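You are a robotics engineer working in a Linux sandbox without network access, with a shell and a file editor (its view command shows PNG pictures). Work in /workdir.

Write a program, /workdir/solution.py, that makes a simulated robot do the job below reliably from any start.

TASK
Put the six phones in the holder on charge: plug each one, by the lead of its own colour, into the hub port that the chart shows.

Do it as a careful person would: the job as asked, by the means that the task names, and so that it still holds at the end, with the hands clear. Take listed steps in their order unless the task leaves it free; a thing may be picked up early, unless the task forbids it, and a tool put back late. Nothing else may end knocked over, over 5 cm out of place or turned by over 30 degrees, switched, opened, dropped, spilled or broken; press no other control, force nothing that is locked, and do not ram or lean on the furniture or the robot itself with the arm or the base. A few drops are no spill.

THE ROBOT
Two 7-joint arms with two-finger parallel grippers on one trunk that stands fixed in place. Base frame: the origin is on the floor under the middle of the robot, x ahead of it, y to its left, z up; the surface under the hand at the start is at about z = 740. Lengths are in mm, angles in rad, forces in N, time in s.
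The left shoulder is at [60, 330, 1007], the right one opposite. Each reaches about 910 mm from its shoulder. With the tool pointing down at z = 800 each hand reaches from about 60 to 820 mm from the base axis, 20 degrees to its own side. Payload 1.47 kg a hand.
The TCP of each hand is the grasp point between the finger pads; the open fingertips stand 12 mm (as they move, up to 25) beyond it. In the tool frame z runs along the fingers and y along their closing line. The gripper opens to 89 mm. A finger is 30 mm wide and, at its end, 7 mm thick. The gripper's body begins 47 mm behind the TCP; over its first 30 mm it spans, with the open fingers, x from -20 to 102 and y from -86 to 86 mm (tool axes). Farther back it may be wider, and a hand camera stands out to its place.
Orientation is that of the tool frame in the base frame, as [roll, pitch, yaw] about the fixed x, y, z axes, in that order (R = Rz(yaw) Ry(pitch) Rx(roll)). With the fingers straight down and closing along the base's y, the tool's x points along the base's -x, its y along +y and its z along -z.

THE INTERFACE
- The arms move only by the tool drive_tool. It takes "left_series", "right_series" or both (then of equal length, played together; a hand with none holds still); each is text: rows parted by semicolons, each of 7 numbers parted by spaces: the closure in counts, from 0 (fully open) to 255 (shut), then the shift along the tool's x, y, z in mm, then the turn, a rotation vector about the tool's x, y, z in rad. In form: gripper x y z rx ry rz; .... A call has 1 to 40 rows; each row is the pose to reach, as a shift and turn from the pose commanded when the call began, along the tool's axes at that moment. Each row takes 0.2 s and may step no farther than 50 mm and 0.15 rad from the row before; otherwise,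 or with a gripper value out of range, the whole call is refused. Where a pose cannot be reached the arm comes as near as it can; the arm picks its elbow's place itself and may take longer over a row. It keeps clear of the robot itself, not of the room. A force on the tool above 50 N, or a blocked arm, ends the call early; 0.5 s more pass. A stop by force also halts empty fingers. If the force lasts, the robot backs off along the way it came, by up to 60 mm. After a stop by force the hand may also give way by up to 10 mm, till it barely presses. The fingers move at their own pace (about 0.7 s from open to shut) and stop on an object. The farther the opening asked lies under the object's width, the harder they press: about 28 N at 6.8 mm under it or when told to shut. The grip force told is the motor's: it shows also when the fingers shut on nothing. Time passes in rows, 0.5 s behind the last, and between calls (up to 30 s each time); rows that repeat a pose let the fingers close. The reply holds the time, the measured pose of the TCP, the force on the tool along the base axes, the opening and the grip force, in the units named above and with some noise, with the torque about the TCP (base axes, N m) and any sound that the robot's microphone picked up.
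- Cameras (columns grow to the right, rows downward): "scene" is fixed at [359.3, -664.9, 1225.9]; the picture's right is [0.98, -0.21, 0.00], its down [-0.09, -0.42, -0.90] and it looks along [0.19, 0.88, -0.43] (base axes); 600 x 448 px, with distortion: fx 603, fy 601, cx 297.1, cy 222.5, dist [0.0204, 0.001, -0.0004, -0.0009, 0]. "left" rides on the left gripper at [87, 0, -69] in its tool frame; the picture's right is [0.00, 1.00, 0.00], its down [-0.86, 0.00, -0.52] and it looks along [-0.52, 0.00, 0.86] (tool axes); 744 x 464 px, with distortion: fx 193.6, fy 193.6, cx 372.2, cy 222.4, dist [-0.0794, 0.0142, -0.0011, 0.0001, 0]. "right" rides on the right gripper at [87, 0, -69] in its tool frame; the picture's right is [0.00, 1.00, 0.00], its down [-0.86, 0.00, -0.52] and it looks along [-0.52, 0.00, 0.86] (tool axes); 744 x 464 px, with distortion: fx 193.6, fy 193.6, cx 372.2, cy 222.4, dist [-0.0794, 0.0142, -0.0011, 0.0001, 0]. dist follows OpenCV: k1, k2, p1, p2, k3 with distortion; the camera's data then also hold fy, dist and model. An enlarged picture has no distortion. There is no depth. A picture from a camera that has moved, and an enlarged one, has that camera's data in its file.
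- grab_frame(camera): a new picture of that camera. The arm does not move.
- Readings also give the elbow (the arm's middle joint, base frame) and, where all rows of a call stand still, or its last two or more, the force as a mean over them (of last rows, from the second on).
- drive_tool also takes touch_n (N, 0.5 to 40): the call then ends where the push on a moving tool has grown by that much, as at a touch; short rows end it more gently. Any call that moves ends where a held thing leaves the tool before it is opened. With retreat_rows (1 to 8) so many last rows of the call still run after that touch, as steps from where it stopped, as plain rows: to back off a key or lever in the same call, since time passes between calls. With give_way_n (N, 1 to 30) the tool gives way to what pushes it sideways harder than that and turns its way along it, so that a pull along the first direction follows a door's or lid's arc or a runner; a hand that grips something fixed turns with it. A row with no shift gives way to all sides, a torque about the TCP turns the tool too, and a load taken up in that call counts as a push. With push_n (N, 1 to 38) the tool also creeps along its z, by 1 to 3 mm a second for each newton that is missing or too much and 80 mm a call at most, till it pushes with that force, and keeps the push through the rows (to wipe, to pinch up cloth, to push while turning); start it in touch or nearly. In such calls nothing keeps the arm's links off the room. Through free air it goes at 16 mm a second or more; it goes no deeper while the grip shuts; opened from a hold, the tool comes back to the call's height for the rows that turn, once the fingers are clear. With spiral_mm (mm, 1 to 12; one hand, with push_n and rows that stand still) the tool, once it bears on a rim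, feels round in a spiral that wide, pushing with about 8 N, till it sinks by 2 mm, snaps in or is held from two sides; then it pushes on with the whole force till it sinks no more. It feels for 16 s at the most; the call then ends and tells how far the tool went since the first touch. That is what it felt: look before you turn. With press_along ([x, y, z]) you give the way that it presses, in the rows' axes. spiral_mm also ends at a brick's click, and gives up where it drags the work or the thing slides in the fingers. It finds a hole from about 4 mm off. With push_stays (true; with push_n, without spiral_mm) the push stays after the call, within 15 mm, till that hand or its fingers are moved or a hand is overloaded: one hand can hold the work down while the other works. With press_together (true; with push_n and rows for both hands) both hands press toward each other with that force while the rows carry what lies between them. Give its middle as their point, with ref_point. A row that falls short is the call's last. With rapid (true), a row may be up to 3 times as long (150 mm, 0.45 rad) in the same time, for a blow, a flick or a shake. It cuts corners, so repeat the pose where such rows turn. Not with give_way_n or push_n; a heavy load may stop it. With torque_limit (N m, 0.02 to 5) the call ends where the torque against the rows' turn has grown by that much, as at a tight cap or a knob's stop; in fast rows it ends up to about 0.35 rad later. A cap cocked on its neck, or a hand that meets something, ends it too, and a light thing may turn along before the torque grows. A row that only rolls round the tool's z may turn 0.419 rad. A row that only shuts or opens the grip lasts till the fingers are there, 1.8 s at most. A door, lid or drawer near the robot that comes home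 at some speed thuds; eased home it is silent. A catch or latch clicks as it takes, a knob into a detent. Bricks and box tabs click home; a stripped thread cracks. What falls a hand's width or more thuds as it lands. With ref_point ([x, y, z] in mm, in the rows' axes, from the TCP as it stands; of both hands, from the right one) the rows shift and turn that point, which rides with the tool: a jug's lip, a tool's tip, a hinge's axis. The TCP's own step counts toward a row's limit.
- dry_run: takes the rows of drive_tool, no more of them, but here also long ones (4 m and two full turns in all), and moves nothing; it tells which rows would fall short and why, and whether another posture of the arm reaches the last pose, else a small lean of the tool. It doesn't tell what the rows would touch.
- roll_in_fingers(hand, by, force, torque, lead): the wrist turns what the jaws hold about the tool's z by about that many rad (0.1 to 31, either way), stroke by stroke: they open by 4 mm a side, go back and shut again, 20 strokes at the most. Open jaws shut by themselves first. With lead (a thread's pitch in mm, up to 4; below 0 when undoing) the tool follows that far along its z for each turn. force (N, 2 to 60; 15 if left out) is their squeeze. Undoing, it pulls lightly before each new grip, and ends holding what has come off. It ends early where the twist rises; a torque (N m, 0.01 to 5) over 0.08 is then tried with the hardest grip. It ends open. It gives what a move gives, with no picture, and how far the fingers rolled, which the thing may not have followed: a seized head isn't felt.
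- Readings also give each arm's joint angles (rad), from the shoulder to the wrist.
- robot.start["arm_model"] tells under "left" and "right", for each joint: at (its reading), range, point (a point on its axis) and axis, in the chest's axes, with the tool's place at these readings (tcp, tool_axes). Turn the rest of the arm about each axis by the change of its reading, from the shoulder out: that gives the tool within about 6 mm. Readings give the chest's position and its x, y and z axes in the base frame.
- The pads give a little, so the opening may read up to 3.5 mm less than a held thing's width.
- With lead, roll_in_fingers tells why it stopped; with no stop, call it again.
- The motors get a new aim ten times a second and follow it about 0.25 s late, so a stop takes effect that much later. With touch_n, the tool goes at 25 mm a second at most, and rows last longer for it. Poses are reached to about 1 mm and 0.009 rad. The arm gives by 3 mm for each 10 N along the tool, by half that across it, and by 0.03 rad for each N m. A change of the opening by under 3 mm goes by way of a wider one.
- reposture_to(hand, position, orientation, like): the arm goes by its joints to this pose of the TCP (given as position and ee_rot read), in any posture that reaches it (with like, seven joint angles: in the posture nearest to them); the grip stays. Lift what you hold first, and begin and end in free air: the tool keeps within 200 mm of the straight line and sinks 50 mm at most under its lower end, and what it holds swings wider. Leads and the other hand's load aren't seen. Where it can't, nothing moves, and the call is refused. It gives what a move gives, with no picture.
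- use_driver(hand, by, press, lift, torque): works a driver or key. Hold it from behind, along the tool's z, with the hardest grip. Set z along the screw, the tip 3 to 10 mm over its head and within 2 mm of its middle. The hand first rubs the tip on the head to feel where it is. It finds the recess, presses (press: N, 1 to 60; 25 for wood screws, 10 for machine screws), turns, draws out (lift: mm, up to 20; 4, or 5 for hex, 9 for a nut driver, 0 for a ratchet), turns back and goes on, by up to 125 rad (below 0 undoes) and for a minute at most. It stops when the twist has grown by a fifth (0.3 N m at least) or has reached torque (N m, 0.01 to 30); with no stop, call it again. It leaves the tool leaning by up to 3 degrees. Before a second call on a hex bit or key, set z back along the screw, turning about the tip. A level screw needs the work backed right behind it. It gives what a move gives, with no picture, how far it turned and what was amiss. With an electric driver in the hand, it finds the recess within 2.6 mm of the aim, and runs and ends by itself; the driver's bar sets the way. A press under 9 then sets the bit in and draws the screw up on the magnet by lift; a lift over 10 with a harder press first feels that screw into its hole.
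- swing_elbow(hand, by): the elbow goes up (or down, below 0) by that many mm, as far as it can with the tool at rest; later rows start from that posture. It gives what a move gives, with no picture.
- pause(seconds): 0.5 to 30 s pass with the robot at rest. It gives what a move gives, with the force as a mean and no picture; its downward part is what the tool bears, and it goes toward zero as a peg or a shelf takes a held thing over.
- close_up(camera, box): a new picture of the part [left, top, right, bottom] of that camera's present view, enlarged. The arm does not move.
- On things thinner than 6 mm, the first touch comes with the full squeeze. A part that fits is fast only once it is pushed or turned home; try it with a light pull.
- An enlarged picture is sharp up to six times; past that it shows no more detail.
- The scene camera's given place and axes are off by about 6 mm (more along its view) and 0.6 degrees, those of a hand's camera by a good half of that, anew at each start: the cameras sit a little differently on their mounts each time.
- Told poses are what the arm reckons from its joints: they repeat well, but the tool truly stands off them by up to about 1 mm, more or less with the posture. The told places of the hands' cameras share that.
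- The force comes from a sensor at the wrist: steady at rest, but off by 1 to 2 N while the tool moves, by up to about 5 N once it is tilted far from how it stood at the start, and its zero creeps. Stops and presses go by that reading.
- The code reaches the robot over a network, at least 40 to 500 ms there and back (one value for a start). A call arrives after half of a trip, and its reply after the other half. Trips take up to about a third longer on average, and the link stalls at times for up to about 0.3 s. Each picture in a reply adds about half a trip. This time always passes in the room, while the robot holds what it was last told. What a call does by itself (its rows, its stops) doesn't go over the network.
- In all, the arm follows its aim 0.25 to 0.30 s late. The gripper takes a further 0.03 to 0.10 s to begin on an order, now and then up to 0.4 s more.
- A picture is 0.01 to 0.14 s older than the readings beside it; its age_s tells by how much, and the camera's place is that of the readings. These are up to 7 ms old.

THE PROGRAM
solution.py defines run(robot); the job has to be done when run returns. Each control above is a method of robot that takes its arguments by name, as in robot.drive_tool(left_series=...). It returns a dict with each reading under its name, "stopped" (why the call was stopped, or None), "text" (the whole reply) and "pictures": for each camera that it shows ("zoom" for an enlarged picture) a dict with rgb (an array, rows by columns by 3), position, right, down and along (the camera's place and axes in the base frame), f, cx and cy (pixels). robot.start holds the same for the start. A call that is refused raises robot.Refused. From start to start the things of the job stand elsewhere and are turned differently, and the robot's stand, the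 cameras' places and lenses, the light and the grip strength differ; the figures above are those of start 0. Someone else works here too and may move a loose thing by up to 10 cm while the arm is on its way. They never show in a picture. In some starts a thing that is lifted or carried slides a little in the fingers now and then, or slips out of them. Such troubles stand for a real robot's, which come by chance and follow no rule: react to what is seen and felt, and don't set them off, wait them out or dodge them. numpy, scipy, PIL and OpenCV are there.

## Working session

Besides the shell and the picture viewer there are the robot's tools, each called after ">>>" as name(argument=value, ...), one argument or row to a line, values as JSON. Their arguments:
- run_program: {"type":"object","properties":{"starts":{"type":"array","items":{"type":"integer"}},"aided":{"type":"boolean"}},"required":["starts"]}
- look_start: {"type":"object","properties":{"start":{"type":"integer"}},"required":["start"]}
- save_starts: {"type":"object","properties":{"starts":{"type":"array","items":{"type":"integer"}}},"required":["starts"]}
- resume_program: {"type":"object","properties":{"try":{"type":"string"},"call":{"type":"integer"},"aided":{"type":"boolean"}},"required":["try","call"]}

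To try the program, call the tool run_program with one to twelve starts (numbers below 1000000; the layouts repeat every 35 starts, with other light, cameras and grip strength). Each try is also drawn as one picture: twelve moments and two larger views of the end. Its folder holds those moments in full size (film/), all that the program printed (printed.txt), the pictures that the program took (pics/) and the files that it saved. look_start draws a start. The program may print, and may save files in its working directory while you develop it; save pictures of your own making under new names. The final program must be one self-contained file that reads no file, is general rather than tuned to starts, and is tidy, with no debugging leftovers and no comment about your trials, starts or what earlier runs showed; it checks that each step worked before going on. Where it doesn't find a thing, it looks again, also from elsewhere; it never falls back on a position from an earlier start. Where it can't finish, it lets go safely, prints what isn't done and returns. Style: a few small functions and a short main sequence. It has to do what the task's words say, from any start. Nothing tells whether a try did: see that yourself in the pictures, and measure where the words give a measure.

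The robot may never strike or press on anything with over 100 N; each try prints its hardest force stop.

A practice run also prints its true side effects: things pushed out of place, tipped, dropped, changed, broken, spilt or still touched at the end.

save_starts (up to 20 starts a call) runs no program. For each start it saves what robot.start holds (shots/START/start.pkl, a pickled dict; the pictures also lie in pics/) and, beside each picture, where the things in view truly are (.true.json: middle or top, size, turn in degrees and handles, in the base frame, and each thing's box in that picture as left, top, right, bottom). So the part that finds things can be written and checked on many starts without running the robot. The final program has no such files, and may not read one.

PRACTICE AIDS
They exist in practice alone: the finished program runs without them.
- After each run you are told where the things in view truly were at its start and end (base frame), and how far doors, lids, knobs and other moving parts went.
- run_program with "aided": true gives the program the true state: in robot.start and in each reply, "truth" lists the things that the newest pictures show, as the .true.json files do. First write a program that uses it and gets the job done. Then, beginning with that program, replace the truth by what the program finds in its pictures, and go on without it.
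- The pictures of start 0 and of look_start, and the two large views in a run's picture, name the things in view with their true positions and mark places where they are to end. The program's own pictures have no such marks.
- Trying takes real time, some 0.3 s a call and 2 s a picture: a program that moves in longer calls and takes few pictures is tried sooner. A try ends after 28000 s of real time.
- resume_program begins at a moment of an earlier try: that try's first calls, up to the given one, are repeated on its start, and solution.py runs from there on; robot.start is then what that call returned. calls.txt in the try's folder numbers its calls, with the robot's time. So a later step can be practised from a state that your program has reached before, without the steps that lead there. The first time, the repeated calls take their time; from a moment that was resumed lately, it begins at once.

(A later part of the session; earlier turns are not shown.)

```bash
cd /workdir && ls && wc -l src/*.py && cat mk.sh && cat src/a_head.py src/b_arm.py
```

```text
__pycache__
base.py
dv.py
ex.py
geo.py
kin.py
lg.py
mk.sh
mm.py
mont.py
pics
runs
shots
sm.py
solution.py
src
start0
t1.py
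t2.py
tmp
   60 src/a_head.py
  283 src/b_arm.py
   74 src/c_view.py
   44 src/d_bench.py
  120 src/d_hub.py
   30 src/dev.py
  199 src/e_plug.py
   27 src/f_lead.py
   97 src/f_survey.py
  139 src/g_pick.py
  180 src/h_hang.py
  212 src/i_seat.py
   34 src/y_main.py
   21 src/z_dev.py
 1520 total
#!/bin/bash
cd /workdir; cat src/a_head.py src/dev.py src/[b-y]_*.py $1 src/z_dev.py > solution.py; python3 -m py_compile solution.py
import itertools
from collections import namedtuple

import cv2
import numpy as np
from scipy.optimize import least_squares, linear_sum_assignment
from scipy.spatial.transform import Rotation as Rot

X, Y, Z = np.eye(3)
TABLE = 740.0
PAINTS = {"red": (0.62, 0.17, 0.15), "blue": (0.16, 0.28, 0.54), "green": (0.19, 0.47, 0.27),
          "yellow": (0.88, 0.71, 0.13), "purple": (0.52, 0.35, 0.75), "white": (1.0, 1.0, 1.0)}

# A plug: width, thickness and length of its body, radius of its edges, length of its tip, size of its socket.
Kind = namedtuple("Kind", "name width thick length radius tip socket")
WIDE = Kind("wide", 16.05, 9.0, 28.0, 1.9, 9.0, (6.6, 14.2))
FLAT = Kind("flat", 13.1, 8.0, 26.0, 1.9, 7.0, (5.0, 10.5))
ROUND = Kind("round", 10.15, 10.15, 27.5, 5.07, 12.0, (4.8, 4.8))
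CABLE = Kind("cable", 4.0, 4.0, 36.0, 2.0, 0.0, None)
STEPS, ROUNDS = 20, 2  # A lead gets so many steps in a row, and so many such rounds.
BEVEL = 1.8
PORTS = np.outer(85 - 34 * np.arange(6), Y)


class Setback(Exception):
    """A step did not work out."""


def need(outcome, otherwise):
    """The outcome of a step, which has to be a good one."""
    if not outcome:
        raise Setback(otherwise)
    return outcome


def attempt(step, *arguments):
    """Takes a step; returns what went wrong in it, or None."""
    try:
        step(*arguments)
    except Setback as setback:
        note('SETBACK', setback) #DEV
        return str(setback)
    return None


def unit(v):
    return np.asarray(v, float) / np.linalg.norm(v)


def turn(vector):
    return Rot.from_rotvec(vector).as_matrix()


def frame(z, x):
    """The rotation with this z axis whose x axis lies nearest to x."""
    z = unit(z)
    x = unit(x - z * np.dot(x, z))
    return np.column_stack([x, np.cross(z, x), z])


ARM = np.s_[-6:]  # Of the balls that cover an arm, those behind its hand.


class Chain:
    """Kinematics of one arm."""

    def __init__(self, start, side):
        model = start["arm_model"][side]
        chest, origin = np.array(start["chest axes"]).T, np.array(start["chest position"])
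        self.zero, self.range = np.array(model["at"]), np.array(model["range"])
        self.range[3] = 0.75, 3.08  # The elbow is kept from being stretched out or folded up.
        self.points = np.array(model["point"]) @ chest.T + origin
        self.axes = np.array([unit(chest @ a) for a in model["axis"]])
        self.tcp, self.tool = chest @ model["tcp"] + origin, chest @ np.array(model["tool_axes"]).T

    def forward(self, q):
        """The TCP, the tool's axes and each joint's point and axis, for one posture or an array of them."""
        steps = turn(((q - self.zero)[..., None] * self.axes).reshape(-1, 3)).reshape(*q.shape, 3, 3)
        R, t, points, axes = np.broadcast_to(np.eye(3), (*q.shape[:-1], 3, 3)), 0, [], []
        for point, axis, step in zip(self.points, self.axes, np.moveaxis(steps, -3, 0)):
            points.append(R @ point + t)
            axes.append(R @ axis)
            R = R @ step
            t = points[-1] - R @ point
        return R @ self.tcp + t, R @ self.tool, np.array(points), np.array(axes)

    def offset(self, q, p, R):
        """How far a posture misses a pose, how each joint moves the tool, and the joints' points and axes."""
        at, tool, points, axes = self.forward(q)
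        miss = np.r_[p - at, 300 * Rot.from_matrix(R @ tool.T).as_rotvec()]
        return miss, np.vstack([np.cross(axes, at - points).T, 300 * axes.T]), points, axes

    def follow(self, q, p, R):
        """The postures that a straight move to a pose goes through, and how far the last one misses it."""
        path = []
        for remaining in [*range(10, 0, -1), 1, 1]:
            miss, J, _, _ = self.offset(q, p, R)
            q = q + np.linalg.solve(J.T @ J + 30 * np.eye(7), J.T @ miss / remaining)
            path.append(q)
        return np.array(path), np.linalg.norm(miss)

    def inverse(self, p, R, seed, wall):
        """Joints near the seed for a pose, clear of their limits and of the wall, and how far they miss it."""
        q, low, high = seed.copy(), self.range[:, 0] + 0.3, self.range[:, 1] - 0.3
        stay = np.array([1, 1, 4, 1, 1, 1, 1.0])
        for _ in range(60):
            miss, J, points, axes = self.offset(q, p, R)
            over = np.clip(q, low, high) - q
            elbow = points[3] + 100 * axes[3]
            outward, beyond = np.cross(axes, elbow - points)[:, 1] * (np.arange(7) < 3), elbow[1] + 75 - wall
            H = J.T @ J + np.diag(stay + 400 * (over != 0) + 30) + 0.01 * np.outer(outward, outward) * (beyond > 0)
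            step = np.linalg.solve(H, J.T @ miss + stay * (seed - q) + 400 * over - 0.01 * outward * max(beyond, 0))
            q = q + step * min(1, 0.4 / np.abs(step).max())
            if np.abs(step).max() < 1e-3:
                break
        return q, np.linalg.norm(miss)

    def legal(self, q):
        return (q > self.range[:, 0] + 0.12).all() and (q < self.range[:, 1] - 0.12).all()

    def elbow(self, q):
        return self.forward(q)[2][3]

    def outermost(self, q):
        """How far to the left the elbow's housing gets in some postures."""
        _, _, points, axes = self.forward(q)
        return np.max(points[3, ..., 1] + 100 * axes[3, ..., 1]) + 45

    def strain(self, q):
        """How awkward a posture is: near a limit, wrist straight, elbow low or far out."""
        elbow = self.elbow(q)
        room = np.minimum(q - self.range[:, 0], self.range[:, 1] - q)
        shortfalls = [*(6 * (0.45 - room)), 8 * (0.4 - abs(q[5])), (1080 - elbow[2]) / 50, (abs(elbow[1]) - 400) / 25]
        return np.sum(np.maximum(shortfalls, 0) ** 2) + 0.2 * q[2] ** 2

    def postures(self, p, R, wall):
        """All distinct postures that reach a pose."""
        wrist = p - 247 * R[:, 2] - self.points[0]
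        heading, found = np.arctan2(wrist[1], wrist[0]) * self.axes[0, 2], []
        wrists = (0, 1), (0, -0.7), (1.7, 0.9), (-1.7, 0.9)
        arms = [(swivel, 0.3, *wrist) for swivel in (0, 0.9, -0.9) for wrist in wrists] + [(-1.1, 1, -2.3, 0.6), (1.1, 1, 2.3, 0.6)]
        for swivel, q2, q5, q6 in arms:
            seed = np.array([heading - swivel, q2, swivel, 1.9, q5, q6, 0])
            _, tool, _, axes = self.forward(seed)
            roll = np.arctan2(np.cross(tool[:, 0], R[:, 0]) @ axes[6], tool[:, 0] @ R[:, 0])
            for seed[6] in [roll] + [roll - 2 * np.pi * np.sign(roll)] * int(abs(roll) > 2.3):
                q, miss = self.inverse(p, R, seed, wall)
                if miss < 2.5 and self.legal(q) and all(np.abs(q - other).max() > 0.4 for other in found):
                    found.append(q)
        return found

    def balls(self, q, opening):
        """Middles and radii of balls that cover the hand, the wrist and the elbow."""
        p, R, points, axes = self.forward(q)
        middles, radii = hand_balls(p, R, opening)
        arm = [points[5] + 45 * axes[5], points[5] - 45 * axes[5], (points[3] + 2 * points[5]) / 3,
               (2 * points[3] + points[5]) / 3, points[3], points[3] + 100 * axes[3]]
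        return np.concatenate([middles, np.stack(arm, -2)], -2), np.r_[radii, 45, 45, 55, 55, 55, 55]

    def bulk(self, q, opening):
        """The larger of those balls, and more for the upper arm and its column."""
        middles, radii = self.balls(q, opening)
        shoulder = self.points[1]
        upper = [*np.linspace(shoulder, self.elbow(q), 3, endpoint=False), shoulder - 100 * Z, shoulder - 200 * Z]
        return np.vstack([middles[-12:], upper]), np.r_[radii[-12:], np.full(len(upper), 50)]

    def effort(self, q0, q1):
        """How much the joints and the tool turn between two postures."""
        tools = Rot.from_matrix(self.forward(np.linspace(q0, q1, 9))[1])
        return 0.05 * np.abs(q1 - q0).sum() + 0.5 * (tools[1:] * tools[:-1].inv()).magnitude().sum()


def between(postures, count):
    """The postures with so many steps from each to the next."""
    return np.vstack([np.linspace(a, b, count, endpoint=False) for a, b in zip(postures, postures[1:])] + [postures[-1]])


def hand_balls(p, R, opening):
    half = opening / 2
    side = [(11, half + 3.5, 20, 4), (-11, half + 3.5, 20, 4), (8, half + 7, 8, 7.5), (-8, half + 7, 8, 7.5),
            (0, half + 6, -16, 14), (0, 0.7 * half + 44, -42, 12), (0, 26, -68, 27), (0, 20, -115, 34)]
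    balls = np.array([(x, s * y, z, r) for x, y, z, r in side for s in (1, -1)]
                     + [(-40, 0, -98, 24), (95, 0, -80, 24), (0, 0, -175, 45), (0, 0, -247, 45)])
    return p[..., None, :] + balls[:, :3] @ R.swapaxes(-1, -2), balls[:, 3]


class Hand:
    """One arm with its gripper and camera."""

    def __init__(self, robot, side, bench):
        self.robot, self.side, self.bench, self.chain = robot, side, bench, Chain(robot.start, side)
        self.sign, self.closure, self.other = 1 if side == "left" else -1, 0, None
        self.held, self.firm = None, False  # The plug in the tool's frame, and whether it can be plugged in like that.
        self.mount, self.white = np.zeros(6), np.full(3, 210.0)
        self.read(robot.start)
        self.lens = robot.start["pictures"][side]
        eye, axes = View(self.lens, self).told
        self.camera = self.R.T @ (eye - self.p), self.R.T @ axes

    def read(self, reply):
        get = lambda name: np.array(reply[f"{self.side}_{name}"], float)
        self.p, self.R = get("position"), Rot.from_euler("xyz", get("ee_rot")).as_matrix()
        self.q, self.force, self.width = get("joint angles"), get("force"), float(get("width"))
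        self.stopped = reply["stopped"]
        self.reply = reply #DEV

    def keeps(self, reply):
        """Reads a reply, and tells whether what the hand held is still held as it was."""
        self.read(reply)
        if self.held and (self.width < 1.2 or self.firm and abs(self.width - self.held.kind.width) > 1.3):
            self.held, self.firm = self.held if self.width >= 1.2 else None, False
            return False
        return True

    def hear(self, reply):
        """Takes in the readings after a move, which must not have lost a plug or run into something."""
        self.bench.sounds += str(reply.get("heard"))
        own, other = self.keeps(reply), self.other.keeps(reply)
        need(own and (other or self.held), "a plug slipped in the fingers")
        need(not any(word in (self.stopped or "") for word in ("limit", "blocked")), "the arm ran into something")

    def move(self, p=None, R=None, opening=None, step=35.0, rest=0, **options):
        """A straight move of the TCP, after which `rest` rows stand still."""
        if p is not None:
            path, _ = self.chain.follow(self.q, p, self.R if R is None else R)
            need(self.chain.outermost(path) < max(self.bench.wall, self.chain.outermost(self.q) + 1), "the elbow has no room")
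        if opening is not None:
            self.closure = int(np.clip(round(255 * (1 - opening / 88.7)), 0, 255))
        shift = np.zeros(3) if p is None else self.R.T @ (p - self.p)
        spin = np.zeros(3) if R is None else Rot.from_matrix(self.R.T @ R).as_rotvec()
        count = int(min(40 - rest, max(np.linalg.norm(shift) / step, np.linalg.norm(spin) / 0.14) + 1))
        shares = [*np.linspace(0, 1, count + 1)[1:], *[1] * rest]
        rows = [f"{self.closure} " + " ".join(f"{v:.4f}" for v in s * np.r_[shift, spin]) for s in shares]
        self.hear(self.robot.drive_tool(**{f"{self.side}_series": "; ".join(rows)}, **options))
        log('move', self, p, R, options) #DEV

    def room(self, q):
        """How far each part of the arm stays from solid things and the other arm, and from the finished leads."""
        middles, radii = self.chain.balls(q, self.width)
        others, sizes = self.other.chain.bulk(self.other.q, self.other.width)
        apart = (np.linalg.norm(middles[..., None, :] - others, axis=-1) - sizes - 55).min(-1)
        boxes = np.array([*self.bench.boxes, block(self.chain.points[1], [-60, -60], [60, 60, 0])])
        solid = np.min([distance(middles, boxes), middles[..., 2] - TABLE, apart], axis=0)
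        return np.array([solid, distance(middles, self.bench.arches)]) - radii

    def reaches(self, p, R, q, margin, parts=slice(None)):
        """Whether the arm gets from a posture to a pose nearby, and keeps so far from solid things there."""
        q, miss = self.chain.inverse(p, R, q, self.bench.wall)
        return miss < 3 and self.chain.legal(q) and self.room(q)[0, parts].min() > margin

    def choices(self, p, R):
        """The postures for a pose, and those near the wall once more with the elbow farther in."""
        chain, wall = self.chain, self.bench.wall
        found = chain.postures(p, R, wall)
        return found + [chain.inverse(p, R, q, wall - 50)[0] for q in found if chain.outermost(q) > wall - 80]

    def glide(self, postures, R, *places):
        """Where straight moves through some places take those of the postures whose arm stays clear on the way."""
        for p in places:
            paths = [self.chain.follow(q, p, R) for q in postures]
            postures = [path[-1] for path, miss in paths
                        if miss < 3 and self.chain.legal(path) and self.room(path)[0, :, ARM].min() > 0]
        return postures

    def route(self, goal, arch):
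        """Postures on a clear way to a goal posture, on which the TCP arches up by about so much; or None."""
        shares, chain = np.linspace(0, 1, 7)[:, None], self.chain
        line = self.q + shares * (goal - self.q)
        start, finish = chain.forward(line[[0, -1]])[0]
        wanted = start + shares * (finish - start) + 4 * arch * shares * (1 - shares) * Z
        least = np.minimum(self.room(line[[0, -1]]).min(1, keepdims=True), 22) - 8
        bent = lambda v: line + np.pad(v.reshape(-1, 7), ((1, 1), (0, 0)))

        def costs(v):
            q = bent(v)
            tight = np.maximum(least + 6 - self.room(between(q, 3)), 0)
            beyond = q - np.clip(q, chain.range[:, 0] + 0.12, chain.range[:, 1] - 0.12)
            terms = np.diff(q, axis=0), (chain.forward(q)[0] - wanted) / 200, tight / 10, 10 * beyond
            return np.concatenate([term.ravel() for term in terms])

        def direct(q):
            stray = np.linalg.norm(chain.forward(np.linspace(q[0], q[-1], len(q)))[0] - chain.forward(q)[0], axis=1)
            return stray.max() < 35 and (self.room(np.linspace(q[0], q[-1], 6 * len(q))) > least).all()

        easy = direct(line) and np.linalg.norm(chain.forward(line)[0] - wanted, axis=1).max() < 45
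        q = line if easy else bent(least_squares(costs, np.zeros(35), max_nfev=12, ftol=0.01).x)
        route = []
        while len(q) > 1:
            stop = next((i for i in range(len(q) - 1, 0, -1) if direct(q[:i + 1])), None)
            if stop is None:
                return None
            route.append(q[stop])
            q = q[stop:]
        return route

    def reposture(self, q, pose=None, splits=3):
        """One move by the joints, in parts if it is refused as a whole; tells whether it got there."""
        p, R = pose or self.chain.forward(q)[:2]
        try:
            self.hear(self.robot.reposture_to(hand=self.side, position=p.tolist(), like=q.tolist(),
                                              orientation=Rot.from_matrix(R).as_euler("xyz").tolist()))
            log('repo', self, p, R, np.round(q - self.q, 2)) #DEV
        except self.robot.Refused:
            note('REFUSED', splits, self.side, self.q, q, self.other.q) #DEV
            if splits:
                return self.reposture((self.q + q) / 2, None, splits - 1) and self.reposture(q, pose, splits - 1)
            self.move(p, R)
        return not self.stopped and np.linalg.norm(self.p - p) < 15

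    def travel(self, p, R, goals=None):
        """A move through free air to a pose; tells whether it got there."""
        goals = self.chain.postures(p, R, self.bench.wall) if goals is None else goals
        goals = [q for q in goals if self.room(q)[0].min() > 3]
        for goal in sorted(goals, key=lambda q: self.chain.strain(q) + self.chain.effort(self.q, q))[:3]:
            route = self.route(goal, 0) or self.route(goal, 150)
            if not route: note('NOROUTE', self.side, self.q, goal) #DEV
            if route and all(self.reposture(q) for q in route[:-1]) and self.reposture(goal, (p, R)):
                return True
        note('NOTRAVEL', self.side, p, R.ravel(), len(goals)) #DEV
        return False

    def shift(self, p, R):
        """A short move through free air that keeps the arm's posture; tells whether it got there."""
        return self.reaches(p, R, self.q, 3) and self.travel(p, R, [self.chain.inverse(p, R, self.q, self.bench.wall)[0]])

    def aim(self, eye, target, up=X):
        """Carries the camera to a place from which it looks at a target."""
        R = frame(target - eye, np.cross(target - eye, up)) @ self.camera[1].T
        return self.travel(eye - R @ self.camera[0], R)

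    def look(self, points, margin=6):
        """An enlarged picture that holds the given points."""
        whole = View(self.lens, self)
        whole.told = self.p + self.R @ self.camera[0], self.R @ self.camera[1]
        pixels, size = whole.place(self.mount).project(points), np.array(whole.rgb.shape[1::-1], float)
        half = size * np.clip(np.max((np.ptp(pixels, axis=0) / 2 + margin) / size), 1 / 12, 0.4)
        middle = np.clip((pixels.min(0) + pixels.max(0)) / 2, half, size - half)
        box = [int(round(v)) for v in (*(middle - half), *(middle + half))]
        reply = self.robot.close_up(camera=self.side, box=box)
        self.reply = {**self.reply, 'truth': reply.get('truth')} #DEV
        return View(reply["pictures"]["zoom"], self)
```

```bash
cd /workdir && cat src/c_view.py src/d_bench.py src/d_hub.py src/dev.py src/e_plug.py
```

```text
class View:
    """A picture of a hand's camera, placed with the correction of that camera's mount."""

    def __init__(self, picture, hand):
        self.rgb, self.white, self.paints = np.asarray(picture["rgb"]), hand.white, {}
        self.focal = np.array([picture["f"], picture.get("fy", picture["f"])])
        self.centre = np.array([picture["cx"], picture["cy"]])
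        self.dist = np.array(picture.get("dist", np.zeros(5)), float)
        self.told = np.array(picture["position"]), np.column_stack([picture[k] for k in ("right", "down", "along")])
        self.place(hand.mount)
        self.tool, self.mount, self.truths = (hand.p.copy(), hand.R.copy()), hand.mount.copy(), hand.reply.get('truth') #DEV

    def place(self, mount):
        self.eye, self.axes = self.told[0] + self.told[1] @ mount[:3], self.told[1] @ turn(mount[3:])
        return self

    def project(self, points):
        local = (np.asarray(points, float) - self.eye) @ self.axes
        xy = local[..., :2] / np.maximum(local[..., 2:], 1)
        r2 = np.minimum((xy ** 2).sum(-1, keepdims=True), 9)
        k1, k2, p1, p2, _ = self.dist
        xy = xy * (1 + k1 * r2 + k2 * r2 ** 2 + 2 * (xy @ [p2, p1])[..., None]) + r2 * [p2, p1]
        return xy * self.focal + self.centre

    def ray(self, point):
        return unit(point - self.eye)

    def shows(self, points):
        pixels = self.project(points)
        return ((pixels > 0) & (pixels < self.rgb.shape[1::-1])).all(-1)

    def sample(self, points, image):
        return pick(image, self.project(points))

    def paint(self, colour):
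        """For each pixel about 1 where it shows that colour, and about 0 elsewhere."""
        if colour not in self.paints:
            rgb = cv2.GaussianBlur(self.rgb.astype(np.float32), (0, 0), 0.7) / self.white
            light = rgb.mean(-1)
            tint = (rgb - light[..., None]) / (light[..., None] + 0.04)
            if colour == "white":
                amount = light * (2.9 - 5.4 * np.linalg.norm(tint, axis=-1)) - 0.5
            else:
                hue = np.array(PAINTS[colour]) / np.mean(PAINTS[colour]) - 1
                along, across = tint @ unit(hue), tint @ unit(np.cross(hue, np.ones(3)))
                amount = (along - 1.3 * abs(across)) / np.linalg.norm(hue) * 1.4
            self.paints[colour] = np.clip(amount, 0, 1).astype(np.float32)
        return self.paints[colour]


def pick(image, pixels):
    flat = pixels.reshape(-1, pixels.shape[-2], 2).astype(np.float32)
    values = cv2.remap(image, flat, None, cv2.INTER_LINEAR, borderMode=cv2.BORDER_REPLICATE)
    return values.reshape(pixels.shape[:-1] + image.shape[2:])


def sheet(middle, half_height, half_width, step, up=X, left=Y):
    """A grid of points in a plane, laid out like a picture of it."""
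    rows = step * np.arange(round(half_height / step), -round(half_height / step) - 1, -1)[:, None, None]
    columns = step * np.arange(round(half_width / step), -round(half_width / step) - 1, -1)[None, :, None]
    return middle + rows * up + columns * left


def best_match(image, pattern, grid):
    """The grid point on which a pattern fits the image best, and how well."""
    _, score, _, (column, row) = cv2.minMaxLoc(cv2.matchTemplate(image, pattern, cv2.TM_CCOEFF_NORMED))
    return grid[row + pattern.shape[0] // 2, column + pattern.shape[1] // 2], score


def around(middle, *half):
    """The corners of a box."""
    return middle + np.array(list(itertools.product(*[(-h, h) for h in half])))


def distance(points, boxes):
    """How far points lie from the nearest of some boxes; below zero within one."""
    out = np.maximum(boxes[:, 0] - points[..., None, :], points[..., None, :] - boxes[:, 1])
    return (np.linalg.norm(np.maximum(out, 0), axis=-1) + np.minimum(out.max(-1), 0)).min(-1)


def block(top, low, high):
    """A box that stands on the floor, with its sides and top given from a point."""
    return [[*(top[:2] + low), 0], top + high]


class Bench:
    """What stands on the table, as boxes: the solid things, and the arches of the finished leads."""

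    def __init__(self):
        self.hub, self.heading, self.wall, self.leads, self.sounds = None, 0.0, 450.0, [], ""
        self.boxes = self.arches = np.full((1, 2, 3), -1e4)

    def update(self):
        hub, tops = self.hub, np.array([lead.phone.at for lead in self.leads]).reshape(-1, 3)
        self.wall = hub[1] + 435
        boxes = [block(hub, [-41, -107], [31, 107, 0]), block(hub, [130, -229], [192, 229, 16]),
                 block(hub, [275, -330], [900, 900, 900]), block(hub, [-900, 435], [900, 900, 900]),
                 block(hub, [-170, -900], [900, -385, -5])]
        boxes += [block(top, [-8, -38], [8, 38, 0]) for top in tops]
        for way in (1, -1):
            if ((tops[:, 1] - hub[1]) * way > 0).sum() < len(PAINTS) / 2:
                boxes.append(block(hub + 112 * way * Y, [150, -112], [172, 112, 102]))
        for end in (end for lead in self.leads for end in lead.ends if end.done):
            boxes += [block(end.at, [-5, -8], [5, 8, 36]), block(end.at, [-2, -2], [2, 2, 75])]
        arches = [block(at, [-35, -40], [35, 40, 85]) for lead in self.leads if lead.done
                  for at in np.linspace(lead.port.at, lead.phone.at, 3)]
        self.boxes, self.arches = np.array(boxes), np.array(arches or boxes[:1])

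    def landing(self, eye, point, height):
        """Where a thing of that height would lie if it shows in line with a point; None if it would hang."""
        levels = np.arange(TABLE + 70, TABLE - 0.5, -1.0)
        line = eye + (point - eye) * ((levels + height - eye[2]) / (point[2] - eye[2]))[:, None]
        inside = np.r_[distance(line - height * Z, self.boxes) < 0, True]
        at = line[max(inside.argmax() - 1, 0)]
        resting = at[2] < TABLE + 1 + height or distance(at - (height + 2) * Z, self.boxes) < -0.5
        return at if resting and distance(np.linspace(at + 3 * Z, eye, 80), self.boxes).min() > 0 else None


def find_hub(view):
    """Rough middle of the hub's row of ports, and how well it matches."""
    grid = sheet(np.array([560, 60, TABLE + 35]), 240, 400, 2.0)
    x, y, _ = sheet(np.zeros(3), 56, 124, 2.0).transpose(2, 0, 1)
    pattern = ((x > -40) & (x < 30) & (abs(y) < 106)).astype(np.float32)
    pattern[(abs(x) < 4) & (abs(y) < 94) & (abs(y % 34 - 17) < 7)] = -1
    return best_match(view.sample(grid, view.rgb.min(-1).astype(np.float32)), pattern, grid)


def find_socket(view, guess, kind, colour, reach):
    """The socket near a guessed place on a level face of that colour, and how well it matches."""
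    half = np.array(kind.socket) / 2
    grid = sheet(guess, *(half + 1.6 + reach), 0.2)
    offsets = abs(sheet(np.zeros(3), *(half + 1.6), 0.2)[..., :2] / half)
    pattern = ((np.linalg.norm(offsets, axis=-1) if kind is ROUND else offsets.max(-1)) > 1).astype(np.float32)
    soften = lambda image: cv2.GaussianBlur(image, (0, 0), 2.5)
    return best_match(soften(view.sample(grid, view.paint(colour))), soften(pattern), grid)


def hub_white(view, hub):
    """The colour in which a camera shows the white top of the hub."""
    pixels = view.sample(sheet(hub - 5 * X, 28, 96, 2.0), view.rgb).reshape(-1, 3).astype(float)
    return np.median(pixels[pixels.sum(1) >= np.median(pixels.sum(1))], axis=0)


def fit_ports(views, hub):
    """The camera's mount and the hub's place and turn that agree best with the ports in several views."""
    seen = []
    for view in views:
        rough, _ = hub_near(view, hub)
        for port in PORTS:
            at, score = find_socket(view, rough + port, WIDE, "white", 7)
            if score > 0.8:
                seen.append((view, port, view.project(at), np.linalg.norm(at - view.eye) / view.focal[0]))
    need(len(seen) >= 9, "the hub's ports are not to be seen")

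    def misses(v):
        off = [(view.place(v[:6]).project(v[6:9] + turn(Z * v[9]) @ port) - pixel) * scale / 0.3
               for view, port, pixel, scale in seen]
        return np.r_[np.ravel(off), v[:3] / 2.5, v[3:6] / 0.005, (v[6:9] - hub) / [30, 30, 0.8], v[9]]

    fit = least_squares(misses, np.r_[np.zeros(6), hub, 0], loss="soft_l1", x_scale="jac")
    note('ports', len(seen), np.round(fit.x, 3), 'rms', np.std(fit.fun[:2 * len(seen)]) * 0.3) #DEV
    return fit.x[:6], fit.x[6:9], fit.x[9]


def hub_near(view, hub):
    """The middle of the row of ports near a guessed place."""
    grid = sheet(hub, 24, 116, 0.5)
    x, y, _ = sheet(np.zeros(3), 8, 100, 0.5).transpose(2, 0, 1)
    pattern = 1 - ((abs(x) < 3.3) & (abs(y % 34 - 17) < 7.1)).astype(np.float32)
    return best_match(view.sample(grid, view.paint("white")), pattern, grid)


def crossing(sightings):
    """The point nearest to the lines from some eyes through some points, and how far it lies from them."""
    across = np.array([np.eye(3) - np.outer(unit(at - eye), unit(at - eye)) for eye, at in sightings])
    eyes = np.array([eye for eye, _ in sightings])
    point = np.linalg.solve(across.sum(0), np.einsum("nij,nj->i", across, eyes))
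    return point, np.linalg.norm(np.einsum("nij,nj->ni", across, point - eyes), axis=1).max()


def phone_socket(view, hub, colour):
    """The socket in the top of the phone of that colour: its place at a guessed height, its kind and its score."""
    grid = sheet(hub + [160, 0, 95], 55, 290, 1.0)
    x, y, _ = abs(sheet(np.zeros(3), 10, 22, 1.0)).transpose(2, 0, 1)
    pattern = ((x < 5.5) & ((x > 2.5) | (y > 4))).astype(np.float32)
    paint = view.sample(grid, view.paint(colour)) * view.shows(grid)
    top = grid.reshape(-1, 3)[cv2.filter2D(paint, -1, pattern - 0.7 * (x > 8)).argmax()]
    return max(((*find_socket(view, top, kind, colour, [4, 28]), kind) for kind in (FLAT, ROUND)), key=lambda s: s[1])


def find_phones(views, hub):
    """Place and kind of the socket of each phone that two views agree on."""
    phones = {}
    for colour in PAINTS:
        seen = [(view.eye, *phone_socket(view, hub, colour)) for view in views]
        seen = sorted((s for s in seen if s[2] > 0.85), key=lambda s: -s[2])
        for first, second in itertools.combinations(seen, 2):
            at, miss = crossing([first[:2], second[:2]])
            if miss < 1 and 70 < at[2] - hub[2] < 120:
                phones[colour] = at, first[3]
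                note('phone', colour, np.round(at - hub, 1), first[3].name, round(miss, 2), round(first[2], 2), round(second[2], 2)) #DEV
                break
    return phones


def chart_digits(view):
    """The six digits of the chart: the mask of each, and the pixels on the line that leads to it."""
    light = cv2.GaussianBlur(view.rgb.max(-1), (0, 0), 0.8).astype(np.float32)
    paper = cv2.morphologyEx(light, cv2.MORPH_CLOSE, np.ones((25, 25), np.uint8))
    _, labels, stats, _ = cv2.connectedComponentsWithStats((light < 0.55 * paper).astype(np.uint8))
    digits = []
    for label, (left, top, width, height, area) in enumerate(stats):
        box = np.s_[top:top + height, left:left + width]
        if 0.5 < width / height < 0.95 and 0.3 < area / (width * height) < 0.8 and paper[box].min() > 0.6 * paper.max():
            line = sheet(np.array([left + width / 2, top - 0.5 * height]), 0.15 * height, 0.3 * height, 1, Y[:2], X[:2])
            digits.append(((labels[box] == label).astype(np.float32), line))
    digits = sorted(digits, key=lambda digit: -len(digit[0]))[:6]
    return digits if len(digits) == 6 and len(digits[5][0]) > 0.8 * len(digits[0][0]) else None


def read_chart(chart, hub_view, ports):
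    """The port for each colour: the one whose printed digit matches that at the end of the colour's line."""
    digits = chart_digits(chart)
    if digits is None:
        return None
    ink = 255 - hub_view.rgb.max(-1).astype(np.float32)
    printed = [hub_view.sample(sheet(port - 23 * X, 14, 11, 0.4), ink) for port in ports]
    glyphs = [cv2.resize(mask, (round(44 * mask.shape[1] / len(mask)), 44)) for mask, _ in digits]
    alike = np.array([[cv2.matchTemplate(p, np.pad(g, 4), cv2.TM_CCOEFF_NORMED).max() for p in printed] for g in glyphs])
    tinted = np.array([[np.percentile(pick(chart.paint(colour), line), 90) * (colour != "white") for _, line in digits]
                       for colour in PAINTS])
    port_of, digit_of = (linear_sum_assignment(-table)[1] for table in (alike, tinted))
    note('chart', np.round(alike[range(6), port_of], 2), np.round(tinted[range(6), digit_of], 2), port_of[digit_of] + 1) #DEV
    if np.median(alike[range(6), port_of]) < 0.65 or np.sort(tinted[range(6), digit_of])[1] < 0.4:
        return None
    return dict(zip(PAINTS, ports[port_of[digit_of]]))


import pickle, time
_T0 = time.time()
_LOG = open('log.txt', 'w') if __name__ != 'lib' else None
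def note(*a):
    print(*a, file=_LOG, flush=True)
def log(kind, h, p, R, extra=''):
    e = '' if R is None else np.round(Rot.from_matrix(h.R.T @ R).as_rotvec(), 3)
    note(f"  {kind} {h.side[0]} t={h.reply['t']} rt={time.time()-_T0:.0f} p={h.p} err={'' if p is None else np.round(h.p - p, 1)} {e} F={h.force} w={h.width} q={np.round(h.q,2)} {extra}", (h.stopped or '')[:160], *[f'{k}: {v}' for k, v in h.reply.items() if not k.startswith(('left', 'right', 'chest', 'text', 'truth', 'stopped', 'pictures', 'arm_model')) and k != 't'])
def dump(name, v, **kw):
    d = dict(v.__dict__); d['paints'] = {}; ok, d['rgb'] = cv2.imencode('.png', v.rgb[..., ::-1]); d.update(kw)
    for k in ('plugs',):
        if k in d: d[k] = [(p.colour, p.kind.name, p.at, p.axes, p.score) for p in d[k]]
    if 'guess' in d: p = d['guess']; d['guess'] = (p.colour, p.kind.name, p.at, p.axes, p.score)
    pickle.dump(d, open(name + '.pkl', 'wb'))


_N = [0]
def tag():
    _N[0] += 1
    return f'{_N[0]:03d}'
def brief(p):
    a = p.axes[:, 0]
    return f"{p.colour} {p.kind.name} {np.round(p.at, 1)} yaw={np.degrees(np.arctan2(a[1], a[0])):.0f} dip={np.degrees(np.arcsin(-a[2])):.0f} roll={np.degrees(np.arcsin(p.axes[2, 1])):.0f} s={p.score:.2f}"
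def truth_of(view, p, hand=None):
    for t in (hand.reply.get('truth') if hand else view.truths) or []:
        if t['name'] == f"{p.colour} {'wide' if p.kind is WIDE else 'small'} plug":
            return f"TRUE {t['centre']} yaw {t['yaw']} tilt {t['tilt']} z {t['foot_top_z']}" + ('' if hand or not hasattr(p, 'axes') else f" err {np.round(p.at + p.axes[:, 0] * (p.kind.tip - t['size'][2] / 2) - t['centre'], 1)}")
    return ''


# A plug's place is the middle of its body's front face; its axes are its way, its width and its thickness.
Plug = namedtuple("Plug", "colour kind at axes score", defaults=[0.0])
HANGING = [10, 10, 10, 0.4, 0.2, 0.2]


def body_points(kind):
    """Points on the rounded rims of a plug's body, in its own axes."""
    angles = np.radians(np.arange(7.5, 360, 15))
    ways = np.c_[np.cos(angles), np.sin(angles)]
    core = np.sign(ways) * (np.array([kind.width, kind.thick]) / 2 - kind.radius)
    rims = []
    for bend in np.radians([0, 30, 60, 90]):
        back, rim = BEVEL * (1 - np.sin(bend)), core + ways * (kind.radius - BEVEL * (1 - np.cos(bend)))
        rims += [np.c_[np.full(len(rim), x), rim] for x in (-back, back - kind.length)]
    return np.vstack(rims)


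def outline(view, plug, count=72):
    """Evenly spread points on the body's outline in a view, in its own axes, with their outward ways."""
    points = body_points(plug.kind)
    pixels = view.project(plug.at + points @ plug.axes.T)
    hull = cv2.convexHull(pixels.astype(np.float32), returnPoints=False)[:, 0]
    hull = np.r_[hull, hull[0]]
    sides = np.diff(pixels[hull], axis=0)
    run = np.r_[0, np.cumsum(np.linalg.norm(sides, axis=1))]
    marks = (np.arange(count) + 0.5) / count * run[-1]
    way = sides[np.searchsorted(run, marks) - 1]
    normals = np.c_[way[:, 1], -way[:, 0]] / np.linalg.norm(way, axis=1, keepdims=True)
    return np.column_stack([np.interp(marks, run, column) for column in points[hull].T]), normals


def edges(view, colour, pixels, normals, reach):
    """How many pixels out along each normal the colour ends, and how plainly."""
    steps = np.linspace(-reach, reach, 41)
    lines = pixels[:, None] + steps[:, None] * normals[:, None]
    gap = max(1.5, reach / 8) * normals[:, None]
    paint, rgb = view.paint(colour), view.rgb.astype(np.float32)
    jump = np.linalg.norm(pick(rgb, lines - 0.6 * gap) - pick(rgb, lines + 0.6 * gap), axis=-1)
    ends = np.clip(pick(paint, lines - 2 * gap) - pick(paint, lines + 2 * gap), 0, 1)
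    best = (jump * ends ** 2 * (1 - 0.5 * (steps / reach) ** 2)).argmax(1)
    return steps[best], ends[np.arange(len(best)), best]


def outline_misses(view, plug, reach, between_fingers):
    """How far a shifted plug's outline lies from the edges near this one's, in units of blur, and their plainness."""
    scale = view.focal[0] / ((plug.at - view.eye) @ view.axes[:, 2])
    points, normals = outline(view, plug)
    points, normals = (part[abs(normals[:, 1]) >= 0.8 * between_fingers] for part in (points, normals))
    pixels, blur = view.project(plug.at + points @ plug.axes.T), 0.5 + 0.05 * scale
    out, plain = edges(view, plug.colour, pixels, normals, max(reach * scale, 2.0))
    misses = lambda plug: (((view.project(plug.at + points @ plug.axes.T) - pixels) * normals).sum(1) - out) / blur
    return misses, plain, np.full(len(plain), max(1, reach * scale / 6 / blur))


def fit_plug(views, guess, slack, between_fingers=False):
    """The plug whose outline fits some views best; slack tells how freely it shifts and turns about its own axes."""
    middle, stiff, v = guess.axes[:, 0] * -guess.kind.length / 2, 1 / np.square(slack), np.zeros(6)

    def moved(v):
        spin = turn(guess.axes @ v[3:])
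        return guess._replace(at=guess.at + guess.axes @ v[:3] + middle - spin @ middle, axes=spin @ guess.axes)

    for reach in (3.5, 2, 1.2, 0.8):
        misses, plain, loose = zip(*(outline_misses(view, moved(v), reach, between_fingers) for view in views))
        plain, loose = np.concatenate(plain), np.concatenate(loose)
        off = lambda v: np.concatenate([miss(moved(v)) for miss in misses])
        for _ in range(4):
            now = off(v)
            J = np.column_stack([(off(v + 1e-3 * e) - now) / 1e-3 for e in np.eye(6)])
            weight = plain / (loose ** 2 + now ** 2) / 4
            v = v - np.linalg.solve(J.T * weight @ J + np.diag(stiff), J.T * weight @ now + stiff * v)
    return moved(v)._replace(score=np.mean(np.minimum(2 * plain, 1) * np.exp(-0.5 * off(v) ** 2)))


def likely_places(view, grid, colour, cable=False):
    """Points of a millimetre grid at which a view shows a plug or a free stretch of cable, with heading and score."""
    paint = view.sample(grid, view.paint(colour))
    clutter = 4 * np.max([view.sample(grid, view.paint(c)) > 0.5 for c in PAINTS], axis=0) if cable else paint
    mean = lambda image, mask: cv2.filter2D(image.astype(np.float32), -1, mask / mask.sum())
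    x, y, _ = sheet(np.zeros(3), 28, 28, 1.0).transpose(2, 0, 1)
    headings, scores = np.radians(np.arange(0, 180, 15)), []
    for heading in headings:
        along, across = abs(x * np.cos(heading) + y * np.sin(heading)), abs(y * np.cos(heading) - x * np.sin(heading))
        body = (along < 13) & (across < (1.5 if cable else 5))
        beside = (along < 22) & (across < 13) & (across > (5 if cable else np.where(along < 18, 10, 4.5)))
        scores.append(mean(paint, body) - mean(clutter, beside))
    best = np.max(scores, axis=0) * cv2.erode(view.shows(grid).astype(np.uint8), np.ones((25, 25)))
    while best.max() > 0.33:
        row, column = np.unravel_index(best.argmax(), best.shape)
        yield grid[row, column], headings[np.argmax([score[row, column] for score in scores])], best[row, column]
        cv2.circle(best, (int(column), int(row)), 10, 0, -1)


def middle_of(plug):
    return plug.at - plug.kind.length / 2 * plug.axes[:, 0]


def flipped(plug):
    return plug._replace(at=plug.at - plug.kind.length * plug.axes[:, 0], axes=plug.axes * [-1, -1, 1])


def level_axes(plug):
    """The plug's way on the table, the way across it, and up."""
    return frame(Z, plug.axes[:, 0])


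def spans(plug):
    """How broad and how high the plug lies."""
    kind, (c, s) = plug.kind, abs(plug.axes[2, :0:-1])
    core = np.array([kind.width, kind.thick]) - 2 * kind.radius
    return core @ [[c, s], [s, c]] + 2 * kind.radius


def on_edge(plug):
    return plug.kind is not ROUND and abs(plug.axes[2, 1]) > 0.6


def footprint(plug, ahead, half_length, half_width):
    """Points in a level strip along a lying plug, about a place so far ahead of its front."""
    return sheet(plug.at + ahead * plug.axes[:, 0], half_length, half_width, 1.0, *level_axes(plug).T[:2])


def facing(view, plug):
    """The plug turned so that its lead is behind it; scored down unless its colour fills it and ends at its tip."""
    paint = lambda *strip: view.sample(footprint(*strip), view.paint(plug.colour))
    tail = lambda plug: paint(plug, -plug.kind.length - 11, 8, 2).max(1).mean()
    best = max(plug, flipped(plug), key=tail)
    filled = paint(best, -plug.kind.length / 2, 11, 3).mean()
    beyond = paint(best, 15, 2, 4).max(1).mean()
    return best._replace(score=best.score * min(1, 0.4 + tail(best)) * min(1, 0.3 + filled) * (1 - 0.5 * beyond))


def settle(view, colour, kinds, middle, way):
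    """The best fit of any of the kinds, flat or on edge, to a plug that lies about there."""
    fits = []
    for kind, roll, shift in itertools.product(kinds, (0, np.pi / 2), (-5, 0, 5)):
        if not (roll and kind is ROUND):
            raised = (view.eye - middle) / (view.eye - middle)[2] * (kind.width - kind.thick) / 2 * (roll > 0)
            guess = Plug(colour, kind, middle + raised + way * (kind.length / 2 + shift), frame(Z, way) @ turn(X * roll))
            fit = facing(view, fit_plug([view], guess, [5, 2, 5, 0.1, 0.2, 0.08] if roll else [5, 5, 2, 0.1, 0.08, 0.2]))
            fits.append(fit._replace(score=fit.score + 0.008 * (spans(fit)[0] - WIDE.width) - 0.05 * (roll > 0)))
    return max(fits, key=lambda plug: plug.score)


def distinct(plugs):
    """The plugs without those that lie where a better one does."""
    kept = []
    for plug in sorted(plugs, key=lambda plug: -plug.score):
        if all(np.linalg.norm(middle_of(plug) - middle_of(other)) > 11 for other in kept):
            kept.append(plug)
    return kept


def lying_places(view, bench, colour, cable):
    """Middles, ways and scores of the likely places on the table and on what stands there."""
    grid = sheet(np.array([*bench.hub[:2] + [45, 30], TABLE + 4]), 230, 410, 1.0)
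    for at, heading, score in likely_places(view, grid, colour, cable):
        middle = bench.landing(view.eye, at, 2 if cable else 4.5)
        if middle is not None and not (colour == "white" and np.all(abs(middle - bench.hub) < [45, 110, 15])):
            yield middle, turn(Z * heading)[:, 0], score


def lying_plugs(view, bench, colour, kinds):
    """The plugs of one colour that a view shows lying about, the plainest first."""
    places = itertools.islice(lying_places(view, bench, colour, False), 8)
    return [plug for plug in distinct(settle(view, colour, kinds, at, way) for at, way, _ in places) if plug.score > 0.45]


def lying_cable(view, bench, colour):
    """Stretches of the cable of one colour that a view shows lying free on the table."""
    return [Plug(colour, CABLE, at + CABLE.length / 2 * way, frame(Z, way), 0.8 * score)
            for at, way, score in itertools.islice(lying_places(view, bench, colour, True), 30)
            if score > 0.6 and at[2] < TABLE + 4 and at[0] > bench.hub[0] - 150]


def hanging_plug(views, colour, kind, spot, way):
    """The plug that two views from along a level way show hanging about a spot; or None."""
    left, fits = np.cross(Z, way), []
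    grid = sheet(spot + 20 * Z, 125, 110, 1.0, Z, left)
    for pair in itertools.product(*(list(itertools.islice(likely_places(view, grid, colour), 3)) for view in views)):
        middle, miss = crossing([(view.eye, place[0]) for view, place in zip(views, pair)])
        if miss < 4 and np.linalg.norm(middle - spot) < 150 and len(fits) < 12:
            down = (np.cos(pair[-1][1]) * Z + np.sin(pair[-1][1]) * left) * -np.sign(np.cos(pair[-1][1]))
            fits += [fit_plug(views, Plug(colour, kind, middle + 14 * down, frame(turn(down * roll) @ -way, down)), HANGING)
                     for roll in np.radians([0] if kind is ROUND else [0, 45, -45, 90])]
    return max((plug for plug in fits if plug.score > 0.4), key=lambda plug: plug.score, default=None)


def sideways_shift(view, plug):
    """How far across the line of sight a view shows a plug from where it is taken to be, and how plainly."""
    middle = middle_of(plug)
    axes, half = frame(view.ray(middle), Z).T[:2], np.array([17, plug.kind.width / 2 + 2])
    hull = cv2.convexHull(view.project(plug.at + body_points(plug.kind) @ plug.axes.T).round().astype(np.int32))
    shape = view.sample(sheet(middle, *half, 0.2, *axes), cv2.fillConvexPoly(np.zeros(view.rgb.shape[:2], np.float32), hull, 1))
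    grid = sheet(middle, *(half + [9, 2.4]), 0.2, *axes)
    at, score = best_match(view.sample(grid, view.paint(plug.colour)), shape, grid)
    return at - middle, score
```

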